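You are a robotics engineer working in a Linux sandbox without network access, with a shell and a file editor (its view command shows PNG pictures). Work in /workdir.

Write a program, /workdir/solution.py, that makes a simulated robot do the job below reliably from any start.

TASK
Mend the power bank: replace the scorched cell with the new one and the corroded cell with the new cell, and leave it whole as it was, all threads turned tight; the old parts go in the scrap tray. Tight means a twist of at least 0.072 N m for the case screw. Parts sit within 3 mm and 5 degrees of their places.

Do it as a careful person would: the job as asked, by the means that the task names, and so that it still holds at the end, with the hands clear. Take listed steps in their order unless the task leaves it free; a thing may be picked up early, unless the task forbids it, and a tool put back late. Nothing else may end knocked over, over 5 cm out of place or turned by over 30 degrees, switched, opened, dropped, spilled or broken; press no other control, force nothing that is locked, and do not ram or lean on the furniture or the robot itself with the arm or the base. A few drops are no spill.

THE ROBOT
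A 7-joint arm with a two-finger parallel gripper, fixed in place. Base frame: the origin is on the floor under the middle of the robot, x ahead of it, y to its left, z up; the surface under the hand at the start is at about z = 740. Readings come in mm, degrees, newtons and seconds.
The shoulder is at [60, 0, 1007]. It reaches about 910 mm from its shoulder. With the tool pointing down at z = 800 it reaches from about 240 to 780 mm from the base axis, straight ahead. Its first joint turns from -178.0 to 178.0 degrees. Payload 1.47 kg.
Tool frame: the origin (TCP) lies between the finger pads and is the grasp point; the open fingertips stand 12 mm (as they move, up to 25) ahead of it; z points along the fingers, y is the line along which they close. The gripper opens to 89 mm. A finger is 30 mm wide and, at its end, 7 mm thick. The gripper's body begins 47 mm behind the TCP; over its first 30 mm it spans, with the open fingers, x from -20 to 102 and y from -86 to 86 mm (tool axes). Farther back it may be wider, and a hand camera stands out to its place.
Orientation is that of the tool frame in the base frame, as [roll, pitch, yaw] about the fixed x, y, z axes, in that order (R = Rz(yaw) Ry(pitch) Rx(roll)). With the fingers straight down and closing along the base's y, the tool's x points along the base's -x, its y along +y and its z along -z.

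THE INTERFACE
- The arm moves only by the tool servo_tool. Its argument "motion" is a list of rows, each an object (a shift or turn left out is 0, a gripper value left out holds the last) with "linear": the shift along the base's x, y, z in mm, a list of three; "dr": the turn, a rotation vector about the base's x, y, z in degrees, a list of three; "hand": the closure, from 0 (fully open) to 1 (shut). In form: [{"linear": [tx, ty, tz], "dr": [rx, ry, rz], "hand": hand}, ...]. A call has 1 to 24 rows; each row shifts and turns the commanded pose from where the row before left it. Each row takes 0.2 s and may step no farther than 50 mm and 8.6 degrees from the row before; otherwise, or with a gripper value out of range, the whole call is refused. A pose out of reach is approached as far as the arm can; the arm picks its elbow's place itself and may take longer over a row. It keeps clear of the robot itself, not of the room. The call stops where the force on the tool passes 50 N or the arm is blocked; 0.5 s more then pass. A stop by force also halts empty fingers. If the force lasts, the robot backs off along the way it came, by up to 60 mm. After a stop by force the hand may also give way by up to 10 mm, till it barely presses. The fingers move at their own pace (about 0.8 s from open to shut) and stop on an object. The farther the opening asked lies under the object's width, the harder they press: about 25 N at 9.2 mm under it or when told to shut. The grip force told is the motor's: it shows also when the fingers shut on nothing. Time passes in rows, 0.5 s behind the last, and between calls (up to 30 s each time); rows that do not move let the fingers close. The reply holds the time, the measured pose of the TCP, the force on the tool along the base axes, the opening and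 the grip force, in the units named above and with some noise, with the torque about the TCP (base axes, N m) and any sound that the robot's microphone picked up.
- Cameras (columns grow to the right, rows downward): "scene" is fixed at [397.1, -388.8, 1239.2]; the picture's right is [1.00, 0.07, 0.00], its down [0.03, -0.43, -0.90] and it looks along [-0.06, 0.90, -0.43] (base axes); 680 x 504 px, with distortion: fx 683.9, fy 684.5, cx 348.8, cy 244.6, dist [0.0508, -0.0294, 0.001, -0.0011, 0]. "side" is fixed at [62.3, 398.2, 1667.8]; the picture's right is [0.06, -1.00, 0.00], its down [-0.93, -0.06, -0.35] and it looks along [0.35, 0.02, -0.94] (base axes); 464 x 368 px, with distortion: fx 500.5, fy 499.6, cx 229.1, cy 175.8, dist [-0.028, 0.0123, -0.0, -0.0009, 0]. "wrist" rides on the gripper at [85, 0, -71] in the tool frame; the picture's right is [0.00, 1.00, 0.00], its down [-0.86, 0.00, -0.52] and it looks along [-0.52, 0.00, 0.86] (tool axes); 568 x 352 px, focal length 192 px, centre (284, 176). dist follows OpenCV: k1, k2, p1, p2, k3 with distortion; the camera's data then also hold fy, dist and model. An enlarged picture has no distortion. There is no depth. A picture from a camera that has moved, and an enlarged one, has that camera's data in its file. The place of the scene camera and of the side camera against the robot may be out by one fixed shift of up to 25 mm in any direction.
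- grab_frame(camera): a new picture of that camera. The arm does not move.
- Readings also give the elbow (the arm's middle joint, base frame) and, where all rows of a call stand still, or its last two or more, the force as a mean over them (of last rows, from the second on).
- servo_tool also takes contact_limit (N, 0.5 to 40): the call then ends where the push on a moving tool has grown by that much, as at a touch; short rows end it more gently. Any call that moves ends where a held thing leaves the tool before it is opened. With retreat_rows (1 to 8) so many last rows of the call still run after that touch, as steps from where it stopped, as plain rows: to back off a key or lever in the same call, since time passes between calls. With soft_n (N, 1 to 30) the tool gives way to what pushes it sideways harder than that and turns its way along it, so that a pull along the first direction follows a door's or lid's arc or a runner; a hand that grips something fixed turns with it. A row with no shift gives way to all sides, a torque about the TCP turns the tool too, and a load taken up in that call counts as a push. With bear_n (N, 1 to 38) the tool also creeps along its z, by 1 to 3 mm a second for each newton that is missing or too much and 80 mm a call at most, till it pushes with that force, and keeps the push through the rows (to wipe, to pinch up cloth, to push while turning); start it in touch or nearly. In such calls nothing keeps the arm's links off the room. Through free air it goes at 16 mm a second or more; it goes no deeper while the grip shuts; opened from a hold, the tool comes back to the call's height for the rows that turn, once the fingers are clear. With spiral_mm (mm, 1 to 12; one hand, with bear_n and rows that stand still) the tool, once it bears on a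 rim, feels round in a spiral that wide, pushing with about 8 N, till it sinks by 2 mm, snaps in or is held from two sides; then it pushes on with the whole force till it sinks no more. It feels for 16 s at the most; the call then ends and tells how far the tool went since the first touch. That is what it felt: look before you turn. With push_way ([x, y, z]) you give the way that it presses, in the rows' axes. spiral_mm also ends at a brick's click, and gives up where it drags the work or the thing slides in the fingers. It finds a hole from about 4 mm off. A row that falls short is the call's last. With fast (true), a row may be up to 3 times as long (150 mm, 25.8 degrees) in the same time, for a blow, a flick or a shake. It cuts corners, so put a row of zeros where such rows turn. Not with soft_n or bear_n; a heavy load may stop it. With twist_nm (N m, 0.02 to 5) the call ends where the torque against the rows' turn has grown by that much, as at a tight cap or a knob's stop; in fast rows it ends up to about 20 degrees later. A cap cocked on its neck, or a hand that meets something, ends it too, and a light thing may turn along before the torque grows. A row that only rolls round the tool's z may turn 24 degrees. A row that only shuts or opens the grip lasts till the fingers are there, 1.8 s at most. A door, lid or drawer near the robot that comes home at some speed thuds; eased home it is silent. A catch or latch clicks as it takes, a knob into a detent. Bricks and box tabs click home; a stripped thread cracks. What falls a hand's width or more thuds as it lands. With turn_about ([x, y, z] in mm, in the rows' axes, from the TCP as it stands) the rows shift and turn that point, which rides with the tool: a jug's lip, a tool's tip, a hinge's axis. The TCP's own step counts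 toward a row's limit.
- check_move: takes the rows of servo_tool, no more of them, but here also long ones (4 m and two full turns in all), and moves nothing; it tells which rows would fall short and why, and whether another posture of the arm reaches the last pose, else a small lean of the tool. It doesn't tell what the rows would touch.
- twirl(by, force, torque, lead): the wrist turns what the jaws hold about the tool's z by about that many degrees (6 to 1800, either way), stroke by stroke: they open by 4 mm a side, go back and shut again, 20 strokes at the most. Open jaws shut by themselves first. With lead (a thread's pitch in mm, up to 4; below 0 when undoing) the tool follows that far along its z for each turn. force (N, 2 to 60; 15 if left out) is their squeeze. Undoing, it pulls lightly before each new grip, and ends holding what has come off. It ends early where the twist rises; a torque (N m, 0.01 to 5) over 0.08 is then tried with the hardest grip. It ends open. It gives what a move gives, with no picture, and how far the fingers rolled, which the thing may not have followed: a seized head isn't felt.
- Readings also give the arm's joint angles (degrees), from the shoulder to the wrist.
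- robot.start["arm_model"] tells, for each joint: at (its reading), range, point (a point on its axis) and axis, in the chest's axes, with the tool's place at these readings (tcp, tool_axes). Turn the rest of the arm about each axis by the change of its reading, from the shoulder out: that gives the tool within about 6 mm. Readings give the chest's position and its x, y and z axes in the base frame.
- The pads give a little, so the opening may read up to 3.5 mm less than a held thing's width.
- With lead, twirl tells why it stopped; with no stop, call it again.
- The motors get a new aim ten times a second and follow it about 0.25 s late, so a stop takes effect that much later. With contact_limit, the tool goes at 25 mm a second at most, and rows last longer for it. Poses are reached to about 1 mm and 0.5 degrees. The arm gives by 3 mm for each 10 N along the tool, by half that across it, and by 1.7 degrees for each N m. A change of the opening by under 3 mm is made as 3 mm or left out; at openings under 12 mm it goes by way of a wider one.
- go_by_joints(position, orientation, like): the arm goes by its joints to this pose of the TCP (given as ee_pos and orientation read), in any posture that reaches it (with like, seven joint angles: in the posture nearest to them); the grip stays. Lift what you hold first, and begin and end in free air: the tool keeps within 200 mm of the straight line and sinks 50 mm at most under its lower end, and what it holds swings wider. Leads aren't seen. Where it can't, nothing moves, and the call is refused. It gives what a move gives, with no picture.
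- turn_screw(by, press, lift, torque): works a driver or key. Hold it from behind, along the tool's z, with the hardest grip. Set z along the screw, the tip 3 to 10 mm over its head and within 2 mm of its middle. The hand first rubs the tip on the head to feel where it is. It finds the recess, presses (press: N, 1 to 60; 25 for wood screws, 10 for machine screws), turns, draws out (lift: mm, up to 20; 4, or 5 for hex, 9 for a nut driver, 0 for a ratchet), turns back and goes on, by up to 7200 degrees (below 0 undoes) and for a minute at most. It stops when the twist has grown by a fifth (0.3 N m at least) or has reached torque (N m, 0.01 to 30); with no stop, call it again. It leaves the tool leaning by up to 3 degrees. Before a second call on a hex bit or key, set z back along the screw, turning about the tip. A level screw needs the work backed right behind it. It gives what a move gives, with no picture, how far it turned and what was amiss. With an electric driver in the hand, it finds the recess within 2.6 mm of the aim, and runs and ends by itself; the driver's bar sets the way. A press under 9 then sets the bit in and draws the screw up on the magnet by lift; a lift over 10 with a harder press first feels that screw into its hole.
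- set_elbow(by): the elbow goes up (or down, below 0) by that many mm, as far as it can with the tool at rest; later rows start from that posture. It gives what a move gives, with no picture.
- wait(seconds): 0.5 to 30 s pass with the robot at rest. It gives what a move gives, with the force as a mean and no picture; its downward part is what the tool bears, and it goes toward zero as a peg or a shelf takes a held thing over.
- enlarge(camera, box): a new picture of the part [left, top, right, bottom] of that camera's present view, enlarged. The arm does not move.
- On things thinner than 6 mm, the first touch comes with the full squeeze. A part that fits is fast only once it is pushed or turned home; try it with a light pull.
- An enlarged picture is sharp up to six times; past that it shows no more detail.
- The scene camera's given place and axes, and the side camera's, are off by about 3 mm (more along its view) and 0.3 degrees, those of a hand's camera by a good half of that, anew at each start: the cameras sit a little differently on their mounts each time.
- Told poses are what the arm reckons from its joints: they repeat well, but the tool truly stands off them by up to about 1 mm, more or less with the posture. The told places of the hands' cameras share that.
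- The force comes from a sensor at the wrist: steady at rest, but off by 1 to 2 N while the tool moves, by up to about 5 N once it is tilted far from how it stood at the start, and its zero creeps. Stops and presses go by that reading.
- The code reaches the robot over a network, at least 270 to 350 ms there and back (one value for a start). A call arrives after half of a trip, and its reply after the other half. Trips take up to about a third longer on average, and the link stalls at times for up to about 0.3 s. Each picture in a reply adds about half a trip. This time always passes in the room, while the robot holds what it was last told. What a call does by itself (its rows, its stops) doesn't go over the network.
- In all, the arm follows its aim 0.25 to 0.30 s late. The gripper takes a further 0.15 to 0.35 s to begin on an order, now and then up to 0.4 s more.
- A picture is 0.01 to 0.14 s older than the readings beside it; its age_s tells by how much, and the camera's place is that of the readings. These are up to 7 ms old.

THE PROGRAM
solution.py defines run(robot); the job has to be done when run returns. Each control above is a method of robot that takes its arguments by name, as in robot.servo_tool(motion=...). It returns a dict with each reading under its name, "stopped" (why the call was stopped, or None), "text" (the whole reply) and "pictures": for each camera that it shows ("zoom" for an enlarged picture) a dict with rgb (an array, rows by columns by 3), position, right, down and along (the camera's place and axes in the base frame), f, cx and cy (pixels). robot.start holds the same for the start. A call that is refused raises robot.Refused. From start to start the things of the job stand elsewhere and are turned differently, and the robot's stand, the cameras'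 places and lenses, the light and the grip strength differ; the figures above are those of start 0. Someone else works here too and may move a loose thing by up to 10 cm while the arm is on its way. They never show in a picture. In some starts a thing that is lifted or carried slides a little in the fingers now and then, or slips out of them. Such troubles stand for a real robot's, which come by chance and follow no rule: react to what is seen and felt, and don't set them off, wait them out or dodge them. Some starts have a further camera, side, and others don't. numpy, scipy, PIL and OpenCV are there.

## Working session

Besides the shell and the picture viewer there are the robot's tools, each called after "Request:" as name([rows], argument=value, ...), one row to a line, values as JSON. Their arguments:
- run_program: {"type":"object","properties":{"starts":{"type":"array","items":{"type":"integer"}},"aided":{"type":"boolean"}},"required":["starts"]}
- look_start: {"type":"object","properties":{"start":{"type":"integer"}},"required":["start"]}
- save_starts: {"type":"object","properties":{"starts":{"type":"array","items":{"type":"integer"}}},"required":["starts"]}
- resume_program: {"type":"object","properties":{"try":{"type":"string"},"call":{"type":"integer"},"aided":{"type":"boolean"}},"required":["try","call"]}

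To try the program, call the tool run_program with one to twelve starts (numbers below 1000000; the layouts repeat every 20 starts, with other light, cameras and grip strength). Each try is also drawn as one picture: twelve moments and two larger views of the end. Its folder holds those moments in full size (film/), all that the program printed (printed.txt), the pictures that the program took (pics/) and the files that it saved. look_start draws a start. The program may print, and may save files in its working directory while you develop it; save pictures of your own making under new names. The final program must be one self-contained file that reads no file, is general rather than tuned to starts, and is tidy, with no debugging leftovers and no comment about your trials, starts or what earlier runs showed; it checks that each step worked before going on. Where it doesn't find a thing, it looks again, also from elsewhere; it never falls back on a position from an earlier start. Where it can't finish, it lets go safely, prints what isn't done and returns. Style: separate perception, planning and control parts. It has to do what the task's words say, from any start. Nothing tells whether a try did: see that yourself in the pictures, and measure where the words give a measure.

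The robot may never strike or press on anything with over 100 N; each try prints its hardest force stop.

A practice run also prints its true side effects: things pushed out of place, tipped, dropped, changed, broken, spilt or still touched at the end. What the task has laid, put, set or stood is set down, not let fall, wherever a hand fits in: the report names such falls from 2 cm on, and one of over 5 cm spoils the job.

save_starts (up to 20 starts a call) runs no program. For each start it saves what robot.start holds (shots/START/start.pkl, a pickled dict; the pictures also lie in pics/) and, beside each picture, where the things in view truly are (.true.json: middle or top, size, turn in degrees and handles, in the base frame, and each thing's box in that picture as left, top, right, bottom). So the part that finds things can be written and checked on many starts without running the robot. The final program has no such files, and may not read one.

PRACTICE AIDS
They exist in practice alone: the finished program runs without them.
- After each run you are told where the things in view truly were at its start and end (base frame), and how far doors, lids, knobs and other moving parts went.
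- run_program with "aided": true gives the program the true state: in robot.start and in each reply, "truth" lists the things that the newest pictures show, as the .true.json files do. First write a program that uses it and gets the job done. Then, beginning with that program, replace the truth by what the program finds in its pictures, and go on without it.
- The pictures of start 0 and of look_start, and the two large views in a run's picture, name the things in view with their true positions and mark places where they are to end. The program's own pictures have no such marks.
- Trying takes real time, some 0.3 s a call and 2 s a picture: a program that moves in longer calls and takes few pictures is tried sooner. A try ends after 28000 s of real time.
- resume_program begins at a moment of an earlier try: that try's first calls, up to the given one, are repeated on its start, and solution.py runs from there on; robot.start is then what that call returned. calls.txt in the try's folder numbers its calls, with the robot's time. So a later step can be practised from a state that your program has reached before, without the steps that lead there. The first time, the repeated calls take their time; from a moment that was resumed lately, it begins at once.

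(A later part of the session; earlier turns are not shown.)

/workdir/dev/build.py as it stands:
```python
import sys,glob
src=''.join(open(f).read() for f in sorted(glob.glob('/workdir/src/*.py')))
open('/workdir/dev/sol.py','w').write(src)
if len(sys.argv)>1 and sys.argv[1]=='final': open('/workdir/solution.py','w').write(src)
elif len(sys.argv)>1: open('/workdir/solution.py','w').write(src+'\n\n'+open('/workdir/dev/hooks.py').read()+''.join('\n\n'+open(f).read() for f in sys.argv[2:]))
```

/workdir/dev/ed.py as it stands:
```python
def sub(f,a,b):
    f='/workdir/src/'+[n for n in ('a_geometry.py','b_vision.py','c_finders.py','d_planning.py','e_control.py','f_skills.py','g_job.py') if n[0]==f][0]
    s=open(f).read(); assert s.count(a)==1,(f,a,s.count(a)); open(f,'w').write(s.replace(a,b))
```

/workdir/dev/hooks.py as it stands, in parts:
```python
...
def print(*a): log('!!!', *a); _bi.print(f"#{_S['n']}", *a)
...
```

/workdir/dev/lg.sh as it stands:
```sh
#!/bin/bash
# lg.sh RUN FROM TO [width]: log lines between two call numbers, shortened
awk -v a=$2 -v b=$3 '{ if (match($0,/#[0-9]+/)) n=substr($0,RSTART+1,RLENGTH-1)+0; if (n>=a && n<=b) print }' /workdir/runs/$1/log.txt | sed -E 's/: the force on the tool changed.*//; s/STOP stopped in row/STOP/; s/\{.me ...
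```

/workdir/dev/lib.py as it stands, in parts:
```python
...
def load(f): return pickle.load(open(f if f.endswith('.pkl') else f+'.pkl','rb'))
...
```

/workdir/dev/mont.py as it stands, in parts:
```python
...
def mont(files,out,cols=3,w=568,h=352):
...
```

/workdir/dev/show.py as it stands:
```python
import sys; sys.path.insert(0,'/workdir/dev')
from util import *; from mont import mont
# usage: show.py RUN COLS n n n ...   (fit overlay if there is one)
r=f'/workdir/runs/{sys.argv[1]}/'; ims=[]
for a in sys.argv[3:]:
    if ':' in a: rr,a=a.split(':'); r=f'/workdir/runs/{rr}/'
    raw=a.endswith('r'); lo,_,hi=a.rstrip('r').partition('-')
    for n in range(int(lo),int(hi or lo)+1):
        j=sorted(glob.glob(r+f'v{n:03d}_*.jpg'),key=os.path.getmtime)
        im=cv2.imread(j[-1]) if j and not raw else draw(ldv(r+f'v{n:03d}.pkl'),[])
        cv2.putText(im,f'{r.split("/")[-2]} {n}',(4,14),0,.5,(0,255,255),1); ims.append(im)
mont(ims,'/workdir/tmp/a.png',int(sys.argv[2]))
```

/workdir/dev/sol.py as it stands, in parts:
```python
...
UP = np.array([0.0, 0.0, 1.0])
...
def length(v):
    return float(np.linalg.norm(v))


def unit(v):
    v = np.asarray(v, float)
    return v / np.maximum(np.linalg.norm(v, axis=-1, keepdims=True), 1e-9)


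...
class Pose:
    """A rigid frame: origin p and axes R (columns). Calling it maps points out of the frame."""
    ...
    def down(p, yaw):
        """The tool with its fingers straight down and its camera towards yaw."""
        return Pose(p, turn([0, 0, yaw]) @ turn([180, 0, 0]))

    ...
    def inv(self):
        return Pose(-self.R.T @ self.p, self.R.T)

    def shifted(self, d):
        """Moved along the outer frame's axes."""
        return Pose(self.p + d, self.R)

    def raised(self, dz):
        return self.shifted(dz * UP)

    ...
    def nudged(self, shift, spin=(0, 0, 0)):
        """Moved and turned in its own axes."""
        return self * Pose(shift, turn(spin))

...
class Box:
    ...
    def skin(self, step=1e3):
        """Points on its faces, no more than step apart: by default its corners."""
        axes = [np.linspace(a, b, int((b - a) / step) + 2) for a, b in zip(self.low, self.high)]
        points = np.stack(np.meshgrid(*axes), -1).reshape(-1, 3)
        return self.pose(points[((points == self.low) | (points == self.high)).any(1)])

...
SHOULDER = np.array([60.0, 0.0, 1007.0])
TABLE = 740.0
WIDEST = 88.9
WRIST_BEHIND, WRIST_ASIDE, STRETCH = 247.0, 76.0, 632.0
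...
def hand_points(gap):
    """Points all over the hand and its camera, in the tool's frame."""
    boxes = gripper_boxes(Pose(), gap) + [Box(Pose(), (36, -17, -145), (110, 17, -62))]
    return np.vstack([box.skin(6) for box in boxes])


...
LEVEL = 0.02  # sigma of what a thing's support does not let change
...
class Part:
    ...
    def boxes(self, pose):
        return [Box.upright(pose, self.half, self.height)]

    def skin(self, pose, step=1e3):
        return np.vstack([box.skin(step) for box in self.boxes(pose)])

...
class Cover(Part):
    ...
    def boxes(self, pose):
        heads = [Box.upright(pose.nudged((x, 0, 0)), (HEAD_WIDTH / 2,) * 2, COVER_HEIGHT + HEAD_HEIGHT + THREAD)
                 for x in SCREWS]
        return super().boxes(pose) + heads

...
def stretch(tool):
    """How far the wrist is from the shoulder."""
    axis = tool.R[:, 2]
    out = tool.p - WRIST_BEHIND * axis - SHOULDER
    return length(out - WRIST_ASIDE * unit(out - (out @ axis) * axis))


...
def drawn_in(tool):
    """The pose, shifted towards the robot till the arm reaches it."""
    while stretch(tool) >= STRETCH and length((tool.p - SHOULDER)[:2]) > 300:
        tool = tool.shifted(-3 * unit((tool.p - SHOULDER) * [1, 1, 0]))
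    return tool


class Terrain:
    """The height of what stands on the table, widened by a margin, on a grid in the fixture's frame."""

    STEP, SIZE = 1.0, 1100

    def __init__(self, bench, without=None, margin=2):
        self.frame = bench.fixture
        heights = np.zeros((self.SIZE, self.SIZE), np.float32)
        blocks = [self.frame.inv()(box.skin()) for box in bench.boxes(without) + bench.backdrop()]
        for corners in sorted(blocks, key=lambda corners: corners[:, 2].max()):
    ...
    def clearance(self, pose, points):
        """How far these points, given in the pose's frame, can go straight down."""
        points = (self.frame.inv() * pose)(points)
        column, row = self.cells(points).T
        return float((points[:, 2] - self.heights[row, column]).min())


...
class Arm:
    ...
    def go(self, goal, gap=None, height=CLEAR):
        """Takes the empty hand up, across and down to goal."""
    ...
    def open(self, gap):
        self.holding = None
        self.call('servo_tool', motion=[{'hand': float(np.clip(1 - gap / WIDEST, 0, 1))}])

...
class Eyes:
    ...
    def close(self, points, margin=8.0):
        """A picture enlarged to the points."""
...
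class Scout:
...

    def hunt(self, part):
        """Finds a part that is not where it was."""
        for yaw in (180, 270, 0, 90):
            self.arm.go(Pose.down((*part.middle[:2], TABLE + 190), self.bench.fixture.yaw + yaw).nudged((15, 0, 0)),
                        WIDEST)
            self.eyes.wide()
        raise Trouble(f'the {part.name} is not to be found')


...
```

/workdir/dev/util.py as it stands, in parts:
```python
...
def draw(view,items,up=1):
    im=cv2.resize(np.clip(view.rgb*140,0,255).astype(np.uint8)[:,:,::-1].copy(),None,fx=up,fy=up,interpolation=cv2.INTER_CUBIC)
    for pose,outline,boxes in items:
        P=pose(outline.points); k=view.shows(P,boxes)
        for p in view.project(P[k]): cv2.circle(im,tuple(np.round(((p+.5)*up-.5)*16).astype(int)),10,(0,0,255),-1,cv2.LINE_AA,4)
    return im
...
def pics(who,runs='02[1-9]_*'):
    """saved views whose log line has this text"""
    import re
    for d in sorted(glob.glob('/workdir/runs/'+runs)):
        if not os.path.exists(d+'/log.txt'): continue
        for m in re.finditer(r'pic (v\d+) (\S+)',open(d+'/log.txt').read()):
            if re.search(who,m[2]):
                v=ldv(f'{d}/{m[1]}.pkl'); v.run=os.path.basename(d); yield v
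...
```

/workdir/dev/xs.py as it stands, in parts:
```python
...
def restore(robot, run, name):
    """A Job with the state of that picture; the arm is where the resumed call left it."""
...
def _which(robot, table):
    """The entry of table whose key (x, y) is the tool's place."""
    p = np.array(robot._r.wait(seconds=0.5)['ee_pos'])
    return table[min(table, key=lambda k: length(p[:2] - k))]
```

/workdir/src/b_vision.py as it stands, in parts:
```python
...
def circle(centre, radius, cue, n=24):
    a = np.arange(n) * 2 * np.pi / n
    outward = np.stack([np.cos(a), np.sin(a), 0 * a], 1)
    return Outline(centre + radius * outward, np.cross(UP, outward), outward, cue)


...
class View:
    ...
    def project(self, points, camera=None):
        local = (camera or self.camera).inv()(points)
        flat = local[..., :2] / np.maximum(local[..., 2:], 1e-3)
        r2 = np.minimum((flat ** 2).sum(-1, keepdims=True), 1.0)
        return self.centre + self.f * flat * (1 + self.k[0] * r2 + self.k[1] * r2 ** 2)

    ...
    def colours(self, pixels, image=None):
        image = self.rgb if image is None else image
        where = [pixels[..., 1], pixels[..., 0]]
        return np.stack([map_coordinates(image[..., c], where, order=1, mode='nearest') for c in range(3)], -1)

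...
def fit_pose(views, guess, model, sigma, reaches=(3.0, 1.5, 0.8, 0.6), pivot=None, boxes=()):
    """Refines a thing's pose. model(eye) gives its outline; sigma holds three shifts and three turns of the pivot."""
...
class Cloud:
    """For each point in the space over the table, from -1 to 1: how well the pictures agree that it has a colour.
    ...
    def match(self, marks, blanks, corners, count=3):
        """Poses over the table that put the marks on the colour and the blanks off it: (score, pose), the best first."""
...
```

```bash
cd /workdir && cat > /tmp/e.py <<'EOF'
import sys; sys.path.insert(0,'/workdir/dev')
from ed import sub
sub('d', '''    """The pose, shifted towards the robot till the arm reaches it."""
    while stretch(tool) >= STRETCH and length((tool.p - SHOULDER)[:2]) > 300:
        tool = tool.shifted(-3 * unit((tool.p - SHOULDER) * [1, 1, 0]))
    return tool
''', '''    """The pose, shifted towards the robot till the arm reaches it."""
    while stretch(tool) >= STRETCH and length((tool.p - SHOULDER)[:2]) > 300:
        tool = tool.shifted(-3 * unit((tool.p - SHOULDER) * [1, 1, 0]))
    return tool


def circle_round(point, terrain):
    """Four tool poses at one height from which the camera sees a point on the table from four sides."""
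    poses = [Pose.down((*point[:2], TABLE + 160), terrain.frame.yaw + yaw).nudged((45, 0, 0))
             for yaw in range(180, 540, 30)]
    poses = [pose.shifted(unit((pose.p - SHOULDER) * [1, 1, 0]) * max(0, 270 - length((pose.p - SHOULDER)[:2])))
             for pose in poses]
    lift = max(0, *(20 - terrain.clearance(pose, hand_points(WIDEST)) for pose in poses))
    return [drawn_in(pose.raised(lift)) for pose in poses[::3]]
''')
sub('f', '''    def hunt(self, part):''', '''    def circle(self, point, picture):
        """Takes a picture from each of four sides of a point."""
        views = []
        for pose in circle_round(point, Terrain(self.bench)):
            self.arm.go(pose, WIDEST)
            views.append(picture())
        return views

    def hunt(self, part):''')
EOF
python3 /tmp/e.py; cat > dev/x7.py <<'EOF'
def _run0(robot):
    run, pic, c = _which(robot, {(484.,118.): ('028_start56', 54, (405, 119, 754)), (368.,-151.): ('028_start54', 25, (365, -186, 763)), (320.,570.): ('028_start50', 21, (306, 585, 750))})
    job = restore(robot, run, pic); s = job.scout; c = np.array(c, float)
    s.circle(c, lambda: s.eyes.close(c, 70))
    s.circle(c, s.eyes.wide)
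EOF
python3 dev/build.py dev dev/xs.py dev/x7.py
```

```text
(no output)
```

Request:
resume_program(try="028_start54", call=192)

```text
start 54: the program ran to its end; ended at 451 s after 20 calls; force stops 0; side effects: none; picture: runs/029_start54/film.png
truly, at the start (base frame, mm): lower case middle [425.0, -160.0, 789.0], turned -90.0 degrees; circuit board middle [425.0, -160.0, 824.0], turned -90.0 degrees; top cover middle [425.0, -160.0, 808.0], turned -90.0 degrees; cell middle [397.0, -380.0, 776.0], turned -90.0 degrees; cell middle [397.0, -440.0, 776.0], turned -90.0 degrees; case screw middle [425.0, -101.0, 833.0], turned -90.0 degrees; case screw middle [425.0, -220.0, 833.0], turned -90.0 degrees; scrap tray top [352.0, 66.0, 742.0], turned -107.0 degrees; stubby screwdriver middle [460.0, -407.0, 792.0], turned -48.0 degrees; leaflet middle [637.0, -282.0, 873.0], turned -86.0 degrees
truly, at the end (base frame, mm): lower case middle [425.0, -160.0, 789.0], turned -90.0 degrees; circuit board middle [339.0, -102.0, 748.0], turned -90.0 degrees; top cover middle [323.0, -313.0, 768.0], turned -90.0 degrees; cell middle [425.0, -117.0, 782.0], turned -90.0 degrees; cell middle [368.0, -187.0, 762.0], turned -83.0 degrees; cell middle [425.0, -160.0, 782.0], turned -90.0 degrees; cell middle [397.0, -440.0, 776.0], turned -90.0 degrees; cell middle [425.0, -202.0, 782.0], turned -90.0 degrees; case screw middle [323.0, -253.0, 793.0], turned 151.0 degrees; case screw middle [323.0, -373.0, 793.0], turned 157.0 degrees; scorched cell middle [361.0, 88.0, 774.0], turned -90.0 degrees; corroded cell middle [425.0, -181.0, 782.0], turned -90.0 degrees; scrap tray top [352.0, 66.0, 742.0], turned -107.0 degrees; stubby screwdriver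 middle [460.0, -407.0, 792.0], turned -48.0 degrees; leaflet middle [637.0, -282.0, 873.0], turned -86.0 degrees; scrap tray middle [352.0, 66.0, 755.0], turned -107.0 degrees
```

Request:
resume_program(try="028_start56", call=411)

```text
start 56: the program ran to its end; ended at 960 s after 20 calls; force stops 0; side effects: none; picture: runs/030_start56/film.png
truly, at the start (base frame, mm): lower case middle [484.0, 258.0, 789.0], turned -45.0 degrees; circuit board middle [484.0, 258.0, 824.0], turned -45.0 degrees; top cover middle [484.0, 258.0, 808.0], turned -45.0 degrees; cell middle [620.0, 83.0, 776.0], turned -45.0 degrees; cell middle [663.0, 40.0, 776.0], turned -45.0 degrees; case screw middle [442.0, 300.0, 833.0], turned -45.0 degrees; case screw middle [526.0, 216.0, 833.0], turned -45.0 degrees; scrap tray top [302.0, 343.0, 742.0], turned -51.0 degrees; stubby screwdriver middle [684.0, 107.0, 792.0], turned -3.0 degrees; scrap tray middle [302.0, 343.0, 755.0], turned -51.0 degrees; leaflet middle [683.0, 391.0, 873.0], turned -55.0 degrees
truly, at the end (base frame, mm): lower case middle [484.0, 257.0, 789.0], turned -45.0 degrees; circuit board middle [485.0, 257.0, 824.0], turned -45.0 degrees; top cover middle [485.0, 257.0, 808.0], turned -45.0 degrees; cell middle [470.0, 272.0, 782.0], turned -45.0 degrees; cell middle [500.0, 243.0, 782.0], turned -45.0 degrees; case screw middle [442.0, 299.0, 833.0], turned -167.0 degrees; case screw middle [526.0, 215.0, 833.0], turned -165.0 degrees; scorched cell middle [292.0, 355.0, 774.0], turned -57.0 degrees; corroded cell middle [316.0, 326.0, 774.0], turned -45.0 degrees; scrap tray top [302.0, 343.0, 742.0], turned -51.0 degrees; stubby screwdriver middle [405.0, 119.0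, 754.0], turned -62.0 degrees; scrap tray middle [302.0, 343.0, 755.0], turned -51.0 degrees; leaflet middle [683.0, 391.0, 873.0], turned -55.0 degrees
```

Request:
resume_program(try="028_start50", call=174)

```text
start 50: the program ran to its end; ended at 429 s after 21 calls; force stops 0; side effects: none; picture: runs/031_start50/film.png
truly, at the start (base frame, mm): lower case middle [414.0, 399.0, 789.0], turned -45.0 degrees; circuit board middle [414.0, 399.0, 824.0], turned -45.0 degrees; top cover middle [414.0, 399.0, 808.0], turned -45.0 degrees; cell middle [549.0, 224.0, 776.0], turned -45.0 degrees; cell middle [592.0, 182.0, 776.0], turned -45.0 degrees; case screw middle [372.0, 442.0, 833.0], turned -45.0 degrees; case screw middle [456.0, 357.0, 833.0], turned -45.0 degrees; scrap tray top [331.0, 709.0, 742.0], turned -76.0 degrees; stubby screwdriver middle [613.0, 249.0, 792.0], turned -3.0 degrees; leaflet middle [641.0, 562.0, 873.0], turned -48.0 degrees
truly, at the end (base frame, mm): lower case middle [414.0, 399.0, 789.0], turned -45.0 degrees; circuit board middle [444.0, 218.0, 748.0], turned -45.0 degrees; top cover middle [244.0, 443.0, 768.0], turned -45.0 degrees; cell middle [384.0, 429.0, 782.0], turned -45.0 degrees; cell middle [549.0, 224.0, 776.0], turned -45.0 degrees; cell middle [414.0, 399.0, 782.0], turned -45.0 degrees; cell middle [592.0, 182.0, 776.0], turned -45.0 degrees; cell middle [443.0, 369.0, 782.0], turned -45.0 degrees; case screw middle [201.0, 486.0, 793.0], turned -165.0 degrees; case screw middle [285.0, 402.0, 793.0], turned -167.0 degrees; scorched cell middle [305.0, 589.0, 748.0], turned -161.0 degrees; corroded cell middle [429.0, 384.0, 782.0], turned -45.0 degrees; scrap tray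 top [331.0, 709.0, 742.0], turned -76.0 degrees; scrap tray middle [331.0, 709.0, 755.0], turned -76.0 degrees; leaflet middle [641.0, 562.0, 873.0], turned -48.0 degrees
```

```bash
cd /workdir && python3 dev/show.py 029_start54 4 1-4r 030_start56:1-4r 031_start50:1-4r; dev/lg.sh 031_start50 0 12 150 | grep -v pic
```

```text
#1 384s go<circle [-186.99 54.38 148.1] y135.1 t[9.6 -9.8] F [-0.1 0.1 0.3] Tz 0.0 g 28.1 0.2 
#2 387s go<circle [-253.17 55.32 169.8] y179.8 t[0. 0.3] F [-0. -0.1 0.1] Tz 0.0 g 88.7 0.0 
#4 392s go<circle [-207.77 9.79 170.3] y-90.2 t[-0. -0.3] F [0.1 -0.1 -0.2] Tz 0.0 g 88.7 0.1 
#6 398s go<circle [-176.18 42.56 170.2] y79.2 t[0.2 0.1] F [-0.1 -0.3 0.2] Tz 0.0 g 88.7 0.0 
#7 401s go<circle [-162.52 55.05 170.1] y0.2 t[0. -0.3] F [-0.1 -0.2 -0.1] Tz 0.0 g 88.7 0.0 
#9 406s go<circle [-207.21 100.3 169.4] y90.1 t[-0. -0.] F [-0. -0.1 0.2] Tz 0.01 g 88.7 0.0 
#11 410s go<circle [-252.25 55.39 169.9] y179.9 t[0.1 -0.2] F [-0.1 -0.1 0.] Tz 0.0 g 88.7 0.1 
```

View /workdir/tmp/a.png

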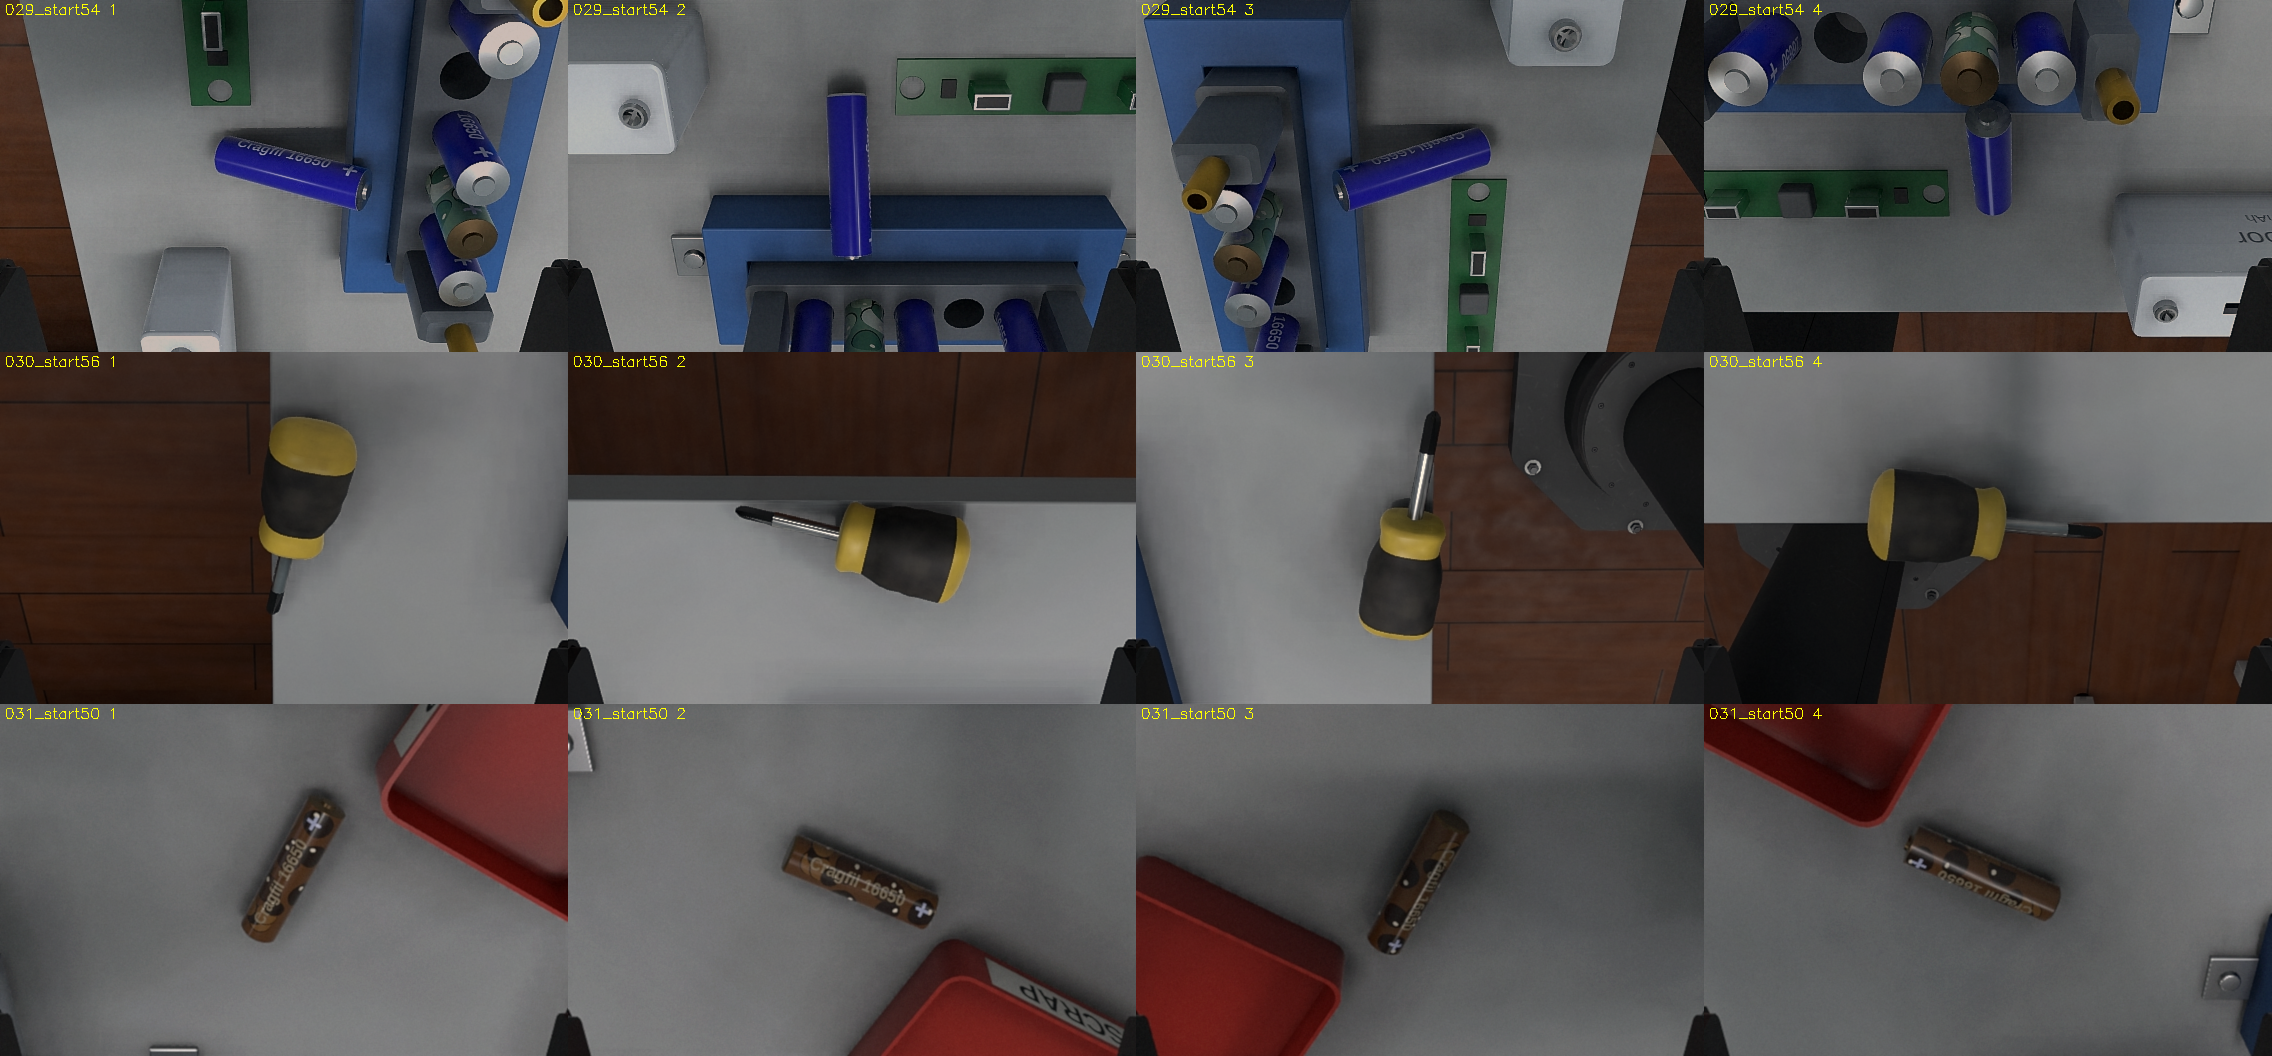

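```bash
cd /workdir && cat > tmp/h3.py <<'EOF'
import sys,time; sys.path.insert(0,'/workdir/dev')
from util import *; from sol import *; import collections; from mont import mont
def ring(r,zs,n=6): return np.vstack([circle((0,0,z),r,'any',n).points for z in zs])
M=(ring(5,range(6,60,6),4),np.vstack([ring(13,(12,32,52)),ring(3,(-5,70),4)]))
rows=[]
for run,col,c in (('029_start54','navy',(365,-186,763)),('031_start50','dull',(306,585,750))):
    vs=list(pics('^circle',run))[:4]; b=vs[0].bench; part=[p for p in b.parts if p.lost][0]; c=np.array(c,float)
    alike=[x for p in b.parts if p is not part and not isinstance(p,Cover) for x in p.boxes(p.pose)]
    cl=Cloud(vs,c,70,2,col,b.boxes(part),alike); (s,p),=cl.match(*M,part.skin(Pose()),1)
    for flip in (0,180):
        g=p.nudged((0,0,32.5),(flip,0,0)).nudged((0,0,-32.5))
        q,share=fit_pose(vs,g,part.outline,(3,3,3,5,5,LEVEL),(4,2.5,1.5,.8,.6),g.nudged((0,0,32.5)),b.boxes(part))
        print(run,round(s,2),p((0,0,32.5)),round(p.tilt,1),'->',q((0,0,32.5)),round(q.tilt,1),q.R[:,2],round(share,2))
    if (q.R[2,2]<0 and 'navy'==col) or (col=='dull' and q.R[1,2]<0): q=q.nudged((0,0,65),(180,0,0))
    for v in vs:
        z,a=np.meshgrid(np.arange(-3,68,.2),np.radians(np.arange(0,360,2.5)))
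        n=np.stack([np.cos(a),np.sin(a),0*a],-1); P=q(8*n+z[...,None]*UP)
        face=((n@q.R.T)*unit(v.camera.p-P)).sum(-1)>0.1
        im=np.clip(v.colours(v.project(P))*face[...,None]*220,0,255).astype('uint8')[:,:,::-1].copy()
        for k in range(0,70,10): im[:4,int((k+3)/.2)]=(0,255,255)
        ends=[]
        for e in (0,65):
            cc=v.project(q((0,0,e))); o=draw(v,[]); ends.append(cv2.resize(cv2.getRectSubPix(o,(48,48),tuple(cc)),(144,144),interpolation=cv2.INTER_CUBIC))
        rows.append(np.hstack([im,*ends]))
cv2.imwrite('tmp/a.png',np.hstack([np.vstack(rows[:4]),np.vstack(rows[4:])]))
EOF
python3 tmp/h3.py
```

```text
029_start54 0.91 [ 365.1  -186.33  763.79] 58.4 -> [ 367.79 -187.19  762.76] 61.4 [0.88 0.03 0.48] 0.97
029_start54 0.91 [ 365.1  -186.33  763.79] 58.4 -> [ 367.7  -187.19  762.72] 61.5 [-0.88 -0.03 -0.48] 0.97
031_start50 0.94 [305.66 586.46 748.81] 88.9 -> [305.51 587.77 748.35] 90.0 [-0.33  0.94  0.  ] 0.78
031_start50 0.94 [305.66 586.46 748.81] 88.9 -> [305.55 587.64 748.36] 89.7 [ 0.33 -0.94 -0.  ] 0.78
```

View /workdir/tmp/a.png

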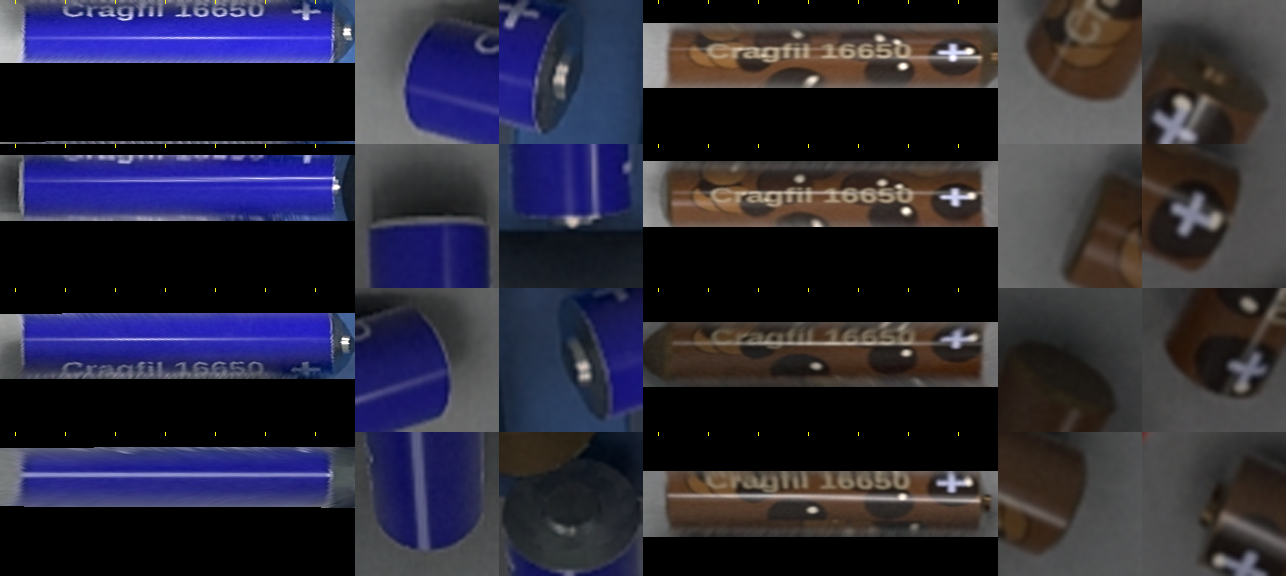

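```bash
cd /workdir && cat > tmp/h4.py <<'EOF'
import sys,time; sys.path.insert(0,'/workdir/dev')
from util import *; from sol import *; import collections; from mont import mont
vs=list(pics('^circle','030_start56'))[:4]
def tri(px):
    A=np.zeros((3,3)); b=np.zeros(3)
    for k,p in px.items():
        v=vs[k]; d=unit(v.camera.R@np.r_[(np.array(p)-v.centre)/v.f,1]); M=np.eye(3)-np.outer(d,d); A+=M; b+=M@v.camera.p
    return np.linalg.solve(A,b)
tip=tri({0:(272,262),1:(168,159),2:(299,58),3:(398,180)}); j=tri({0:(277,243),1:(205,168),2:(292,102),3:(364,177)}); root=tri({1:(271,180),2:(281,165),3:(300,173)})
print(tip,j,root,length(root-tip),length(j-tip))
z=unit(root-tip); x=unit(np.cross(UP,z)); P=Pose(tip,np.array([x,np.cross(z,x),z]).T); print(z)
# silhouettes: resample each view on the plane through the shank that faces the camera
ims=[]
for v in vs:
    s=unit(np.cross(z,v.camera.p-P((0,0,70)))); a,b=np.meshgrid(np.arange(-8,108,.2),np.arange(-30,30,.2))
    im=np.clip(v.colours(v.project(tip+a[...,None]*z+b[...,None]*s))*170,0,255).astype('uint8')[:,:,::-1].copy()
    for k in range(0,101,10): im[::6,int((k+8)/.2)]=(0,0,255)
    for k in range(-20,21,10): im[int((k+30)/.2),::6]=(0,0,255)
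    print('side',(P.R.T@s).round(2),'eye',unit(P.inv()(v.camera.p)-(0,0,70)).round(2)); ims.append(im)
mont(ims,'/workdir/tmp/a.png',2)
EOF
python3 tmp/h4.py
```

```text
[434.7   82.22 748.09] [426.06  94.53 752.17] [410.18 116.06 753.75] 42.1811841112656 15.584647540763793
[-0.58  0.8   0.13]
side [-0.99  0.12  0.  ] eye [0.1  0.82 0.56]
side [-0.86  0.52 -0.  ] eye [ 0.52  0.85 -0.06]
side [-1.   -0.08  0.  ] eye [-0.07  0.88 -0.46]
side [-0.86 -0.52 -0.  ] eye [-0.51  0.85  0.11]
```

View /workdir/tmp/a.png

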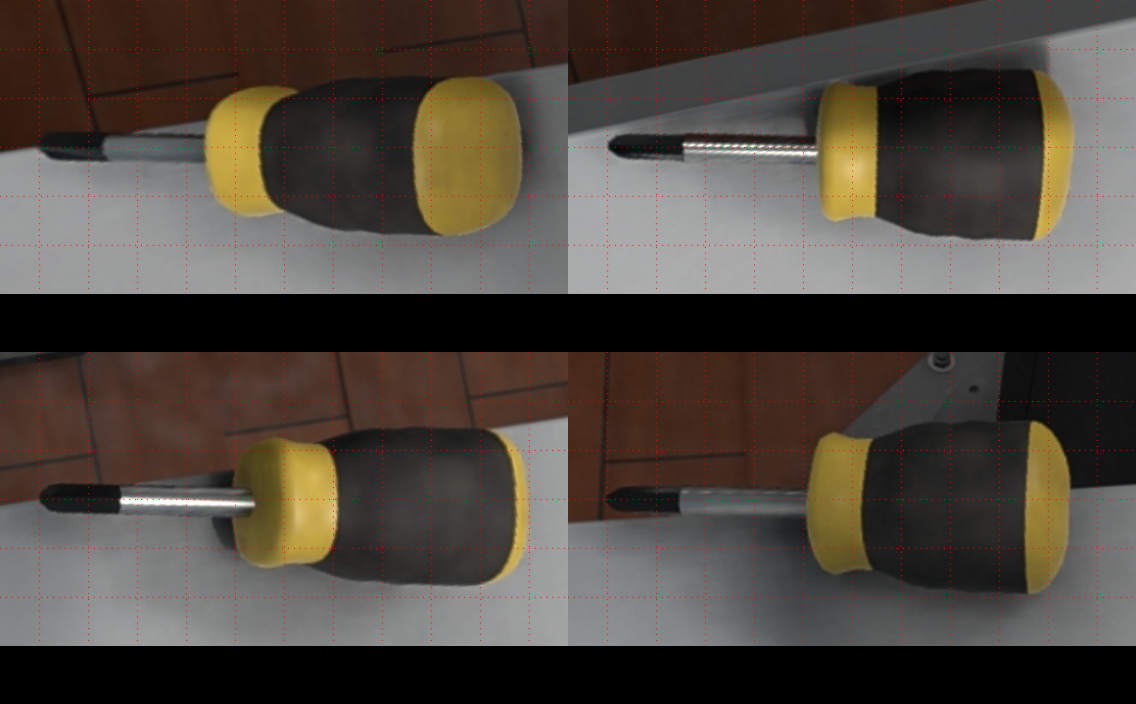

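```bash
cd /workdir && grep -h "choose_hold" runs/02[1278]*/log.txt | sed -E "s/.*array\(\[ *([^]]*)\]\), ([0-9]+)\), '\[ *([-0-9]+)[^ ]* +([-0-9]+)[^ ]* +([-0-9]+).*/\1 tilt \2 at \3/" | awk '{print $3, $5, ($7>230&&$7<265)?"drv":""}' | sort | uniq -c; grep -A3 -h "turn_screw\|text:" runs/028_start4[78]/log.txt | grep -E "text" | cut -c1-330; python3 - <<'EOF'
import pickle
d=pickle.load(open('/workdir/shots/0/start.pkl','rb')); m=d['arm_model']; print({k:v for k,v in m.items() if k!='joints'} if isinstance(m,dict) else m); 
for j in m['joints']: print(j)
EOF
```

```text
      2 , tilt 
     58 -0. 28.3 
      1 -0.9, tilt 
      1 2.7, tilt 
      1 2.8, tilt 
      1 2.9, tilt 
      4 3.1, tilt 
      3 3.2, tilt 
      1 3.3, tilt 
     56 55. 0 
    119 70. 0 
      3 82. 0 drv
      1 82. 4 drv
   text: t: 894.7 |  ...  22.6, 125.3, -1.8, 58.4, -40.2] | elbow: [99.9, 32.2, 1300.2] | chest position: [0.0, 0.0, 1007.1] | chest axes: [[1.0, 0.0, 0.0], [0.0, 1.0, 0.0], [0.0, 0.0, 1.0]] | turned: 4.0 | stopped: the twist has grown
   text: t: 927.4 |  ... 2.7, 119.4, -3.7, 58.5, -51.9] | elbow: [132.9, 26.1, 1294.1] | chest position: [0.0, 0.0, 1007.1] | chest axes: [[1.0, 0.0, 0.0], [0.0, 1.0, 0.0], [0.0, 0.0, 1.0]] | turned: 19.0 | stopped: the twist has grown
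   text: t: 867.7 |  ... 9, 114.9, -2.7, 57.9, -46.8] | elbow: [147.7, 36.1, 1289.0] | chest position: [-0.2, -0.1, 1006.9] | chest axes: [[1.0, 0.0, 0.0], [0.0, 1.0, 0.0], [0.0, 0.0, 1.0]] | turned: 20.0 | stopped: the twist has grown
   text: t: 905.7 |  ... .9, 104.9, -3.8, 60.9, -54.6] | elbow: [188.0, 27.0, 1273.9] | chest position: [-0.2, -0.1, 1006.9] | chest axes: [[1.0, 0.0, 0.0], [0.0, 1.0, 0.0], [0.0, 0.0, 1.0]] | turned: 4.0 | stopped: the twist has grown
{'at': [47.75, 2.48, 0.73, 100.11, -0.04, 77.41, -131.49], 'range': [[-175.0, 175.0], [-116.0, 118.0], [-175.0, 175.0], [-3.0, 181.0], [-175.0, 175.0], [-95.0, 178.0], [-175.0, 175.0]], 'point': [[60.0, 0.0, 0.0], [60.0, 0.0, 0.0], [68.5, 9.4, 292.7], [103.3, 48.7, 290.5], [336.1, 311.6, 291.5], [336.1, 311.6, 291.5], [386.5, 368.5, 194.5]], 'axis': [[0.0, 0.0, 1.0], [-0.7402, 0.6724, 0.0], [0.0291, 0.032, 0.9991], [-0.7487, 0.6629, 0.0006], [0.6469, 0.7308, -0.2179], [-0.7488, 0.6628, -0.0001], [0.0002, 0.0, -1.0]], 'slides': [False, False, False, False, False, False, False], 'tcp': [386.5, 368.5, 44.7], 'tool_axes': [[-1.0, 0.0004, -0.0002], [0.0004, 1.0, 0.0], [0.0002, 0.0, -1.0]]}Traceback (most recent call last):
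  File "<stdin>", line 3, in <module>
KeyError: 'joints'
```

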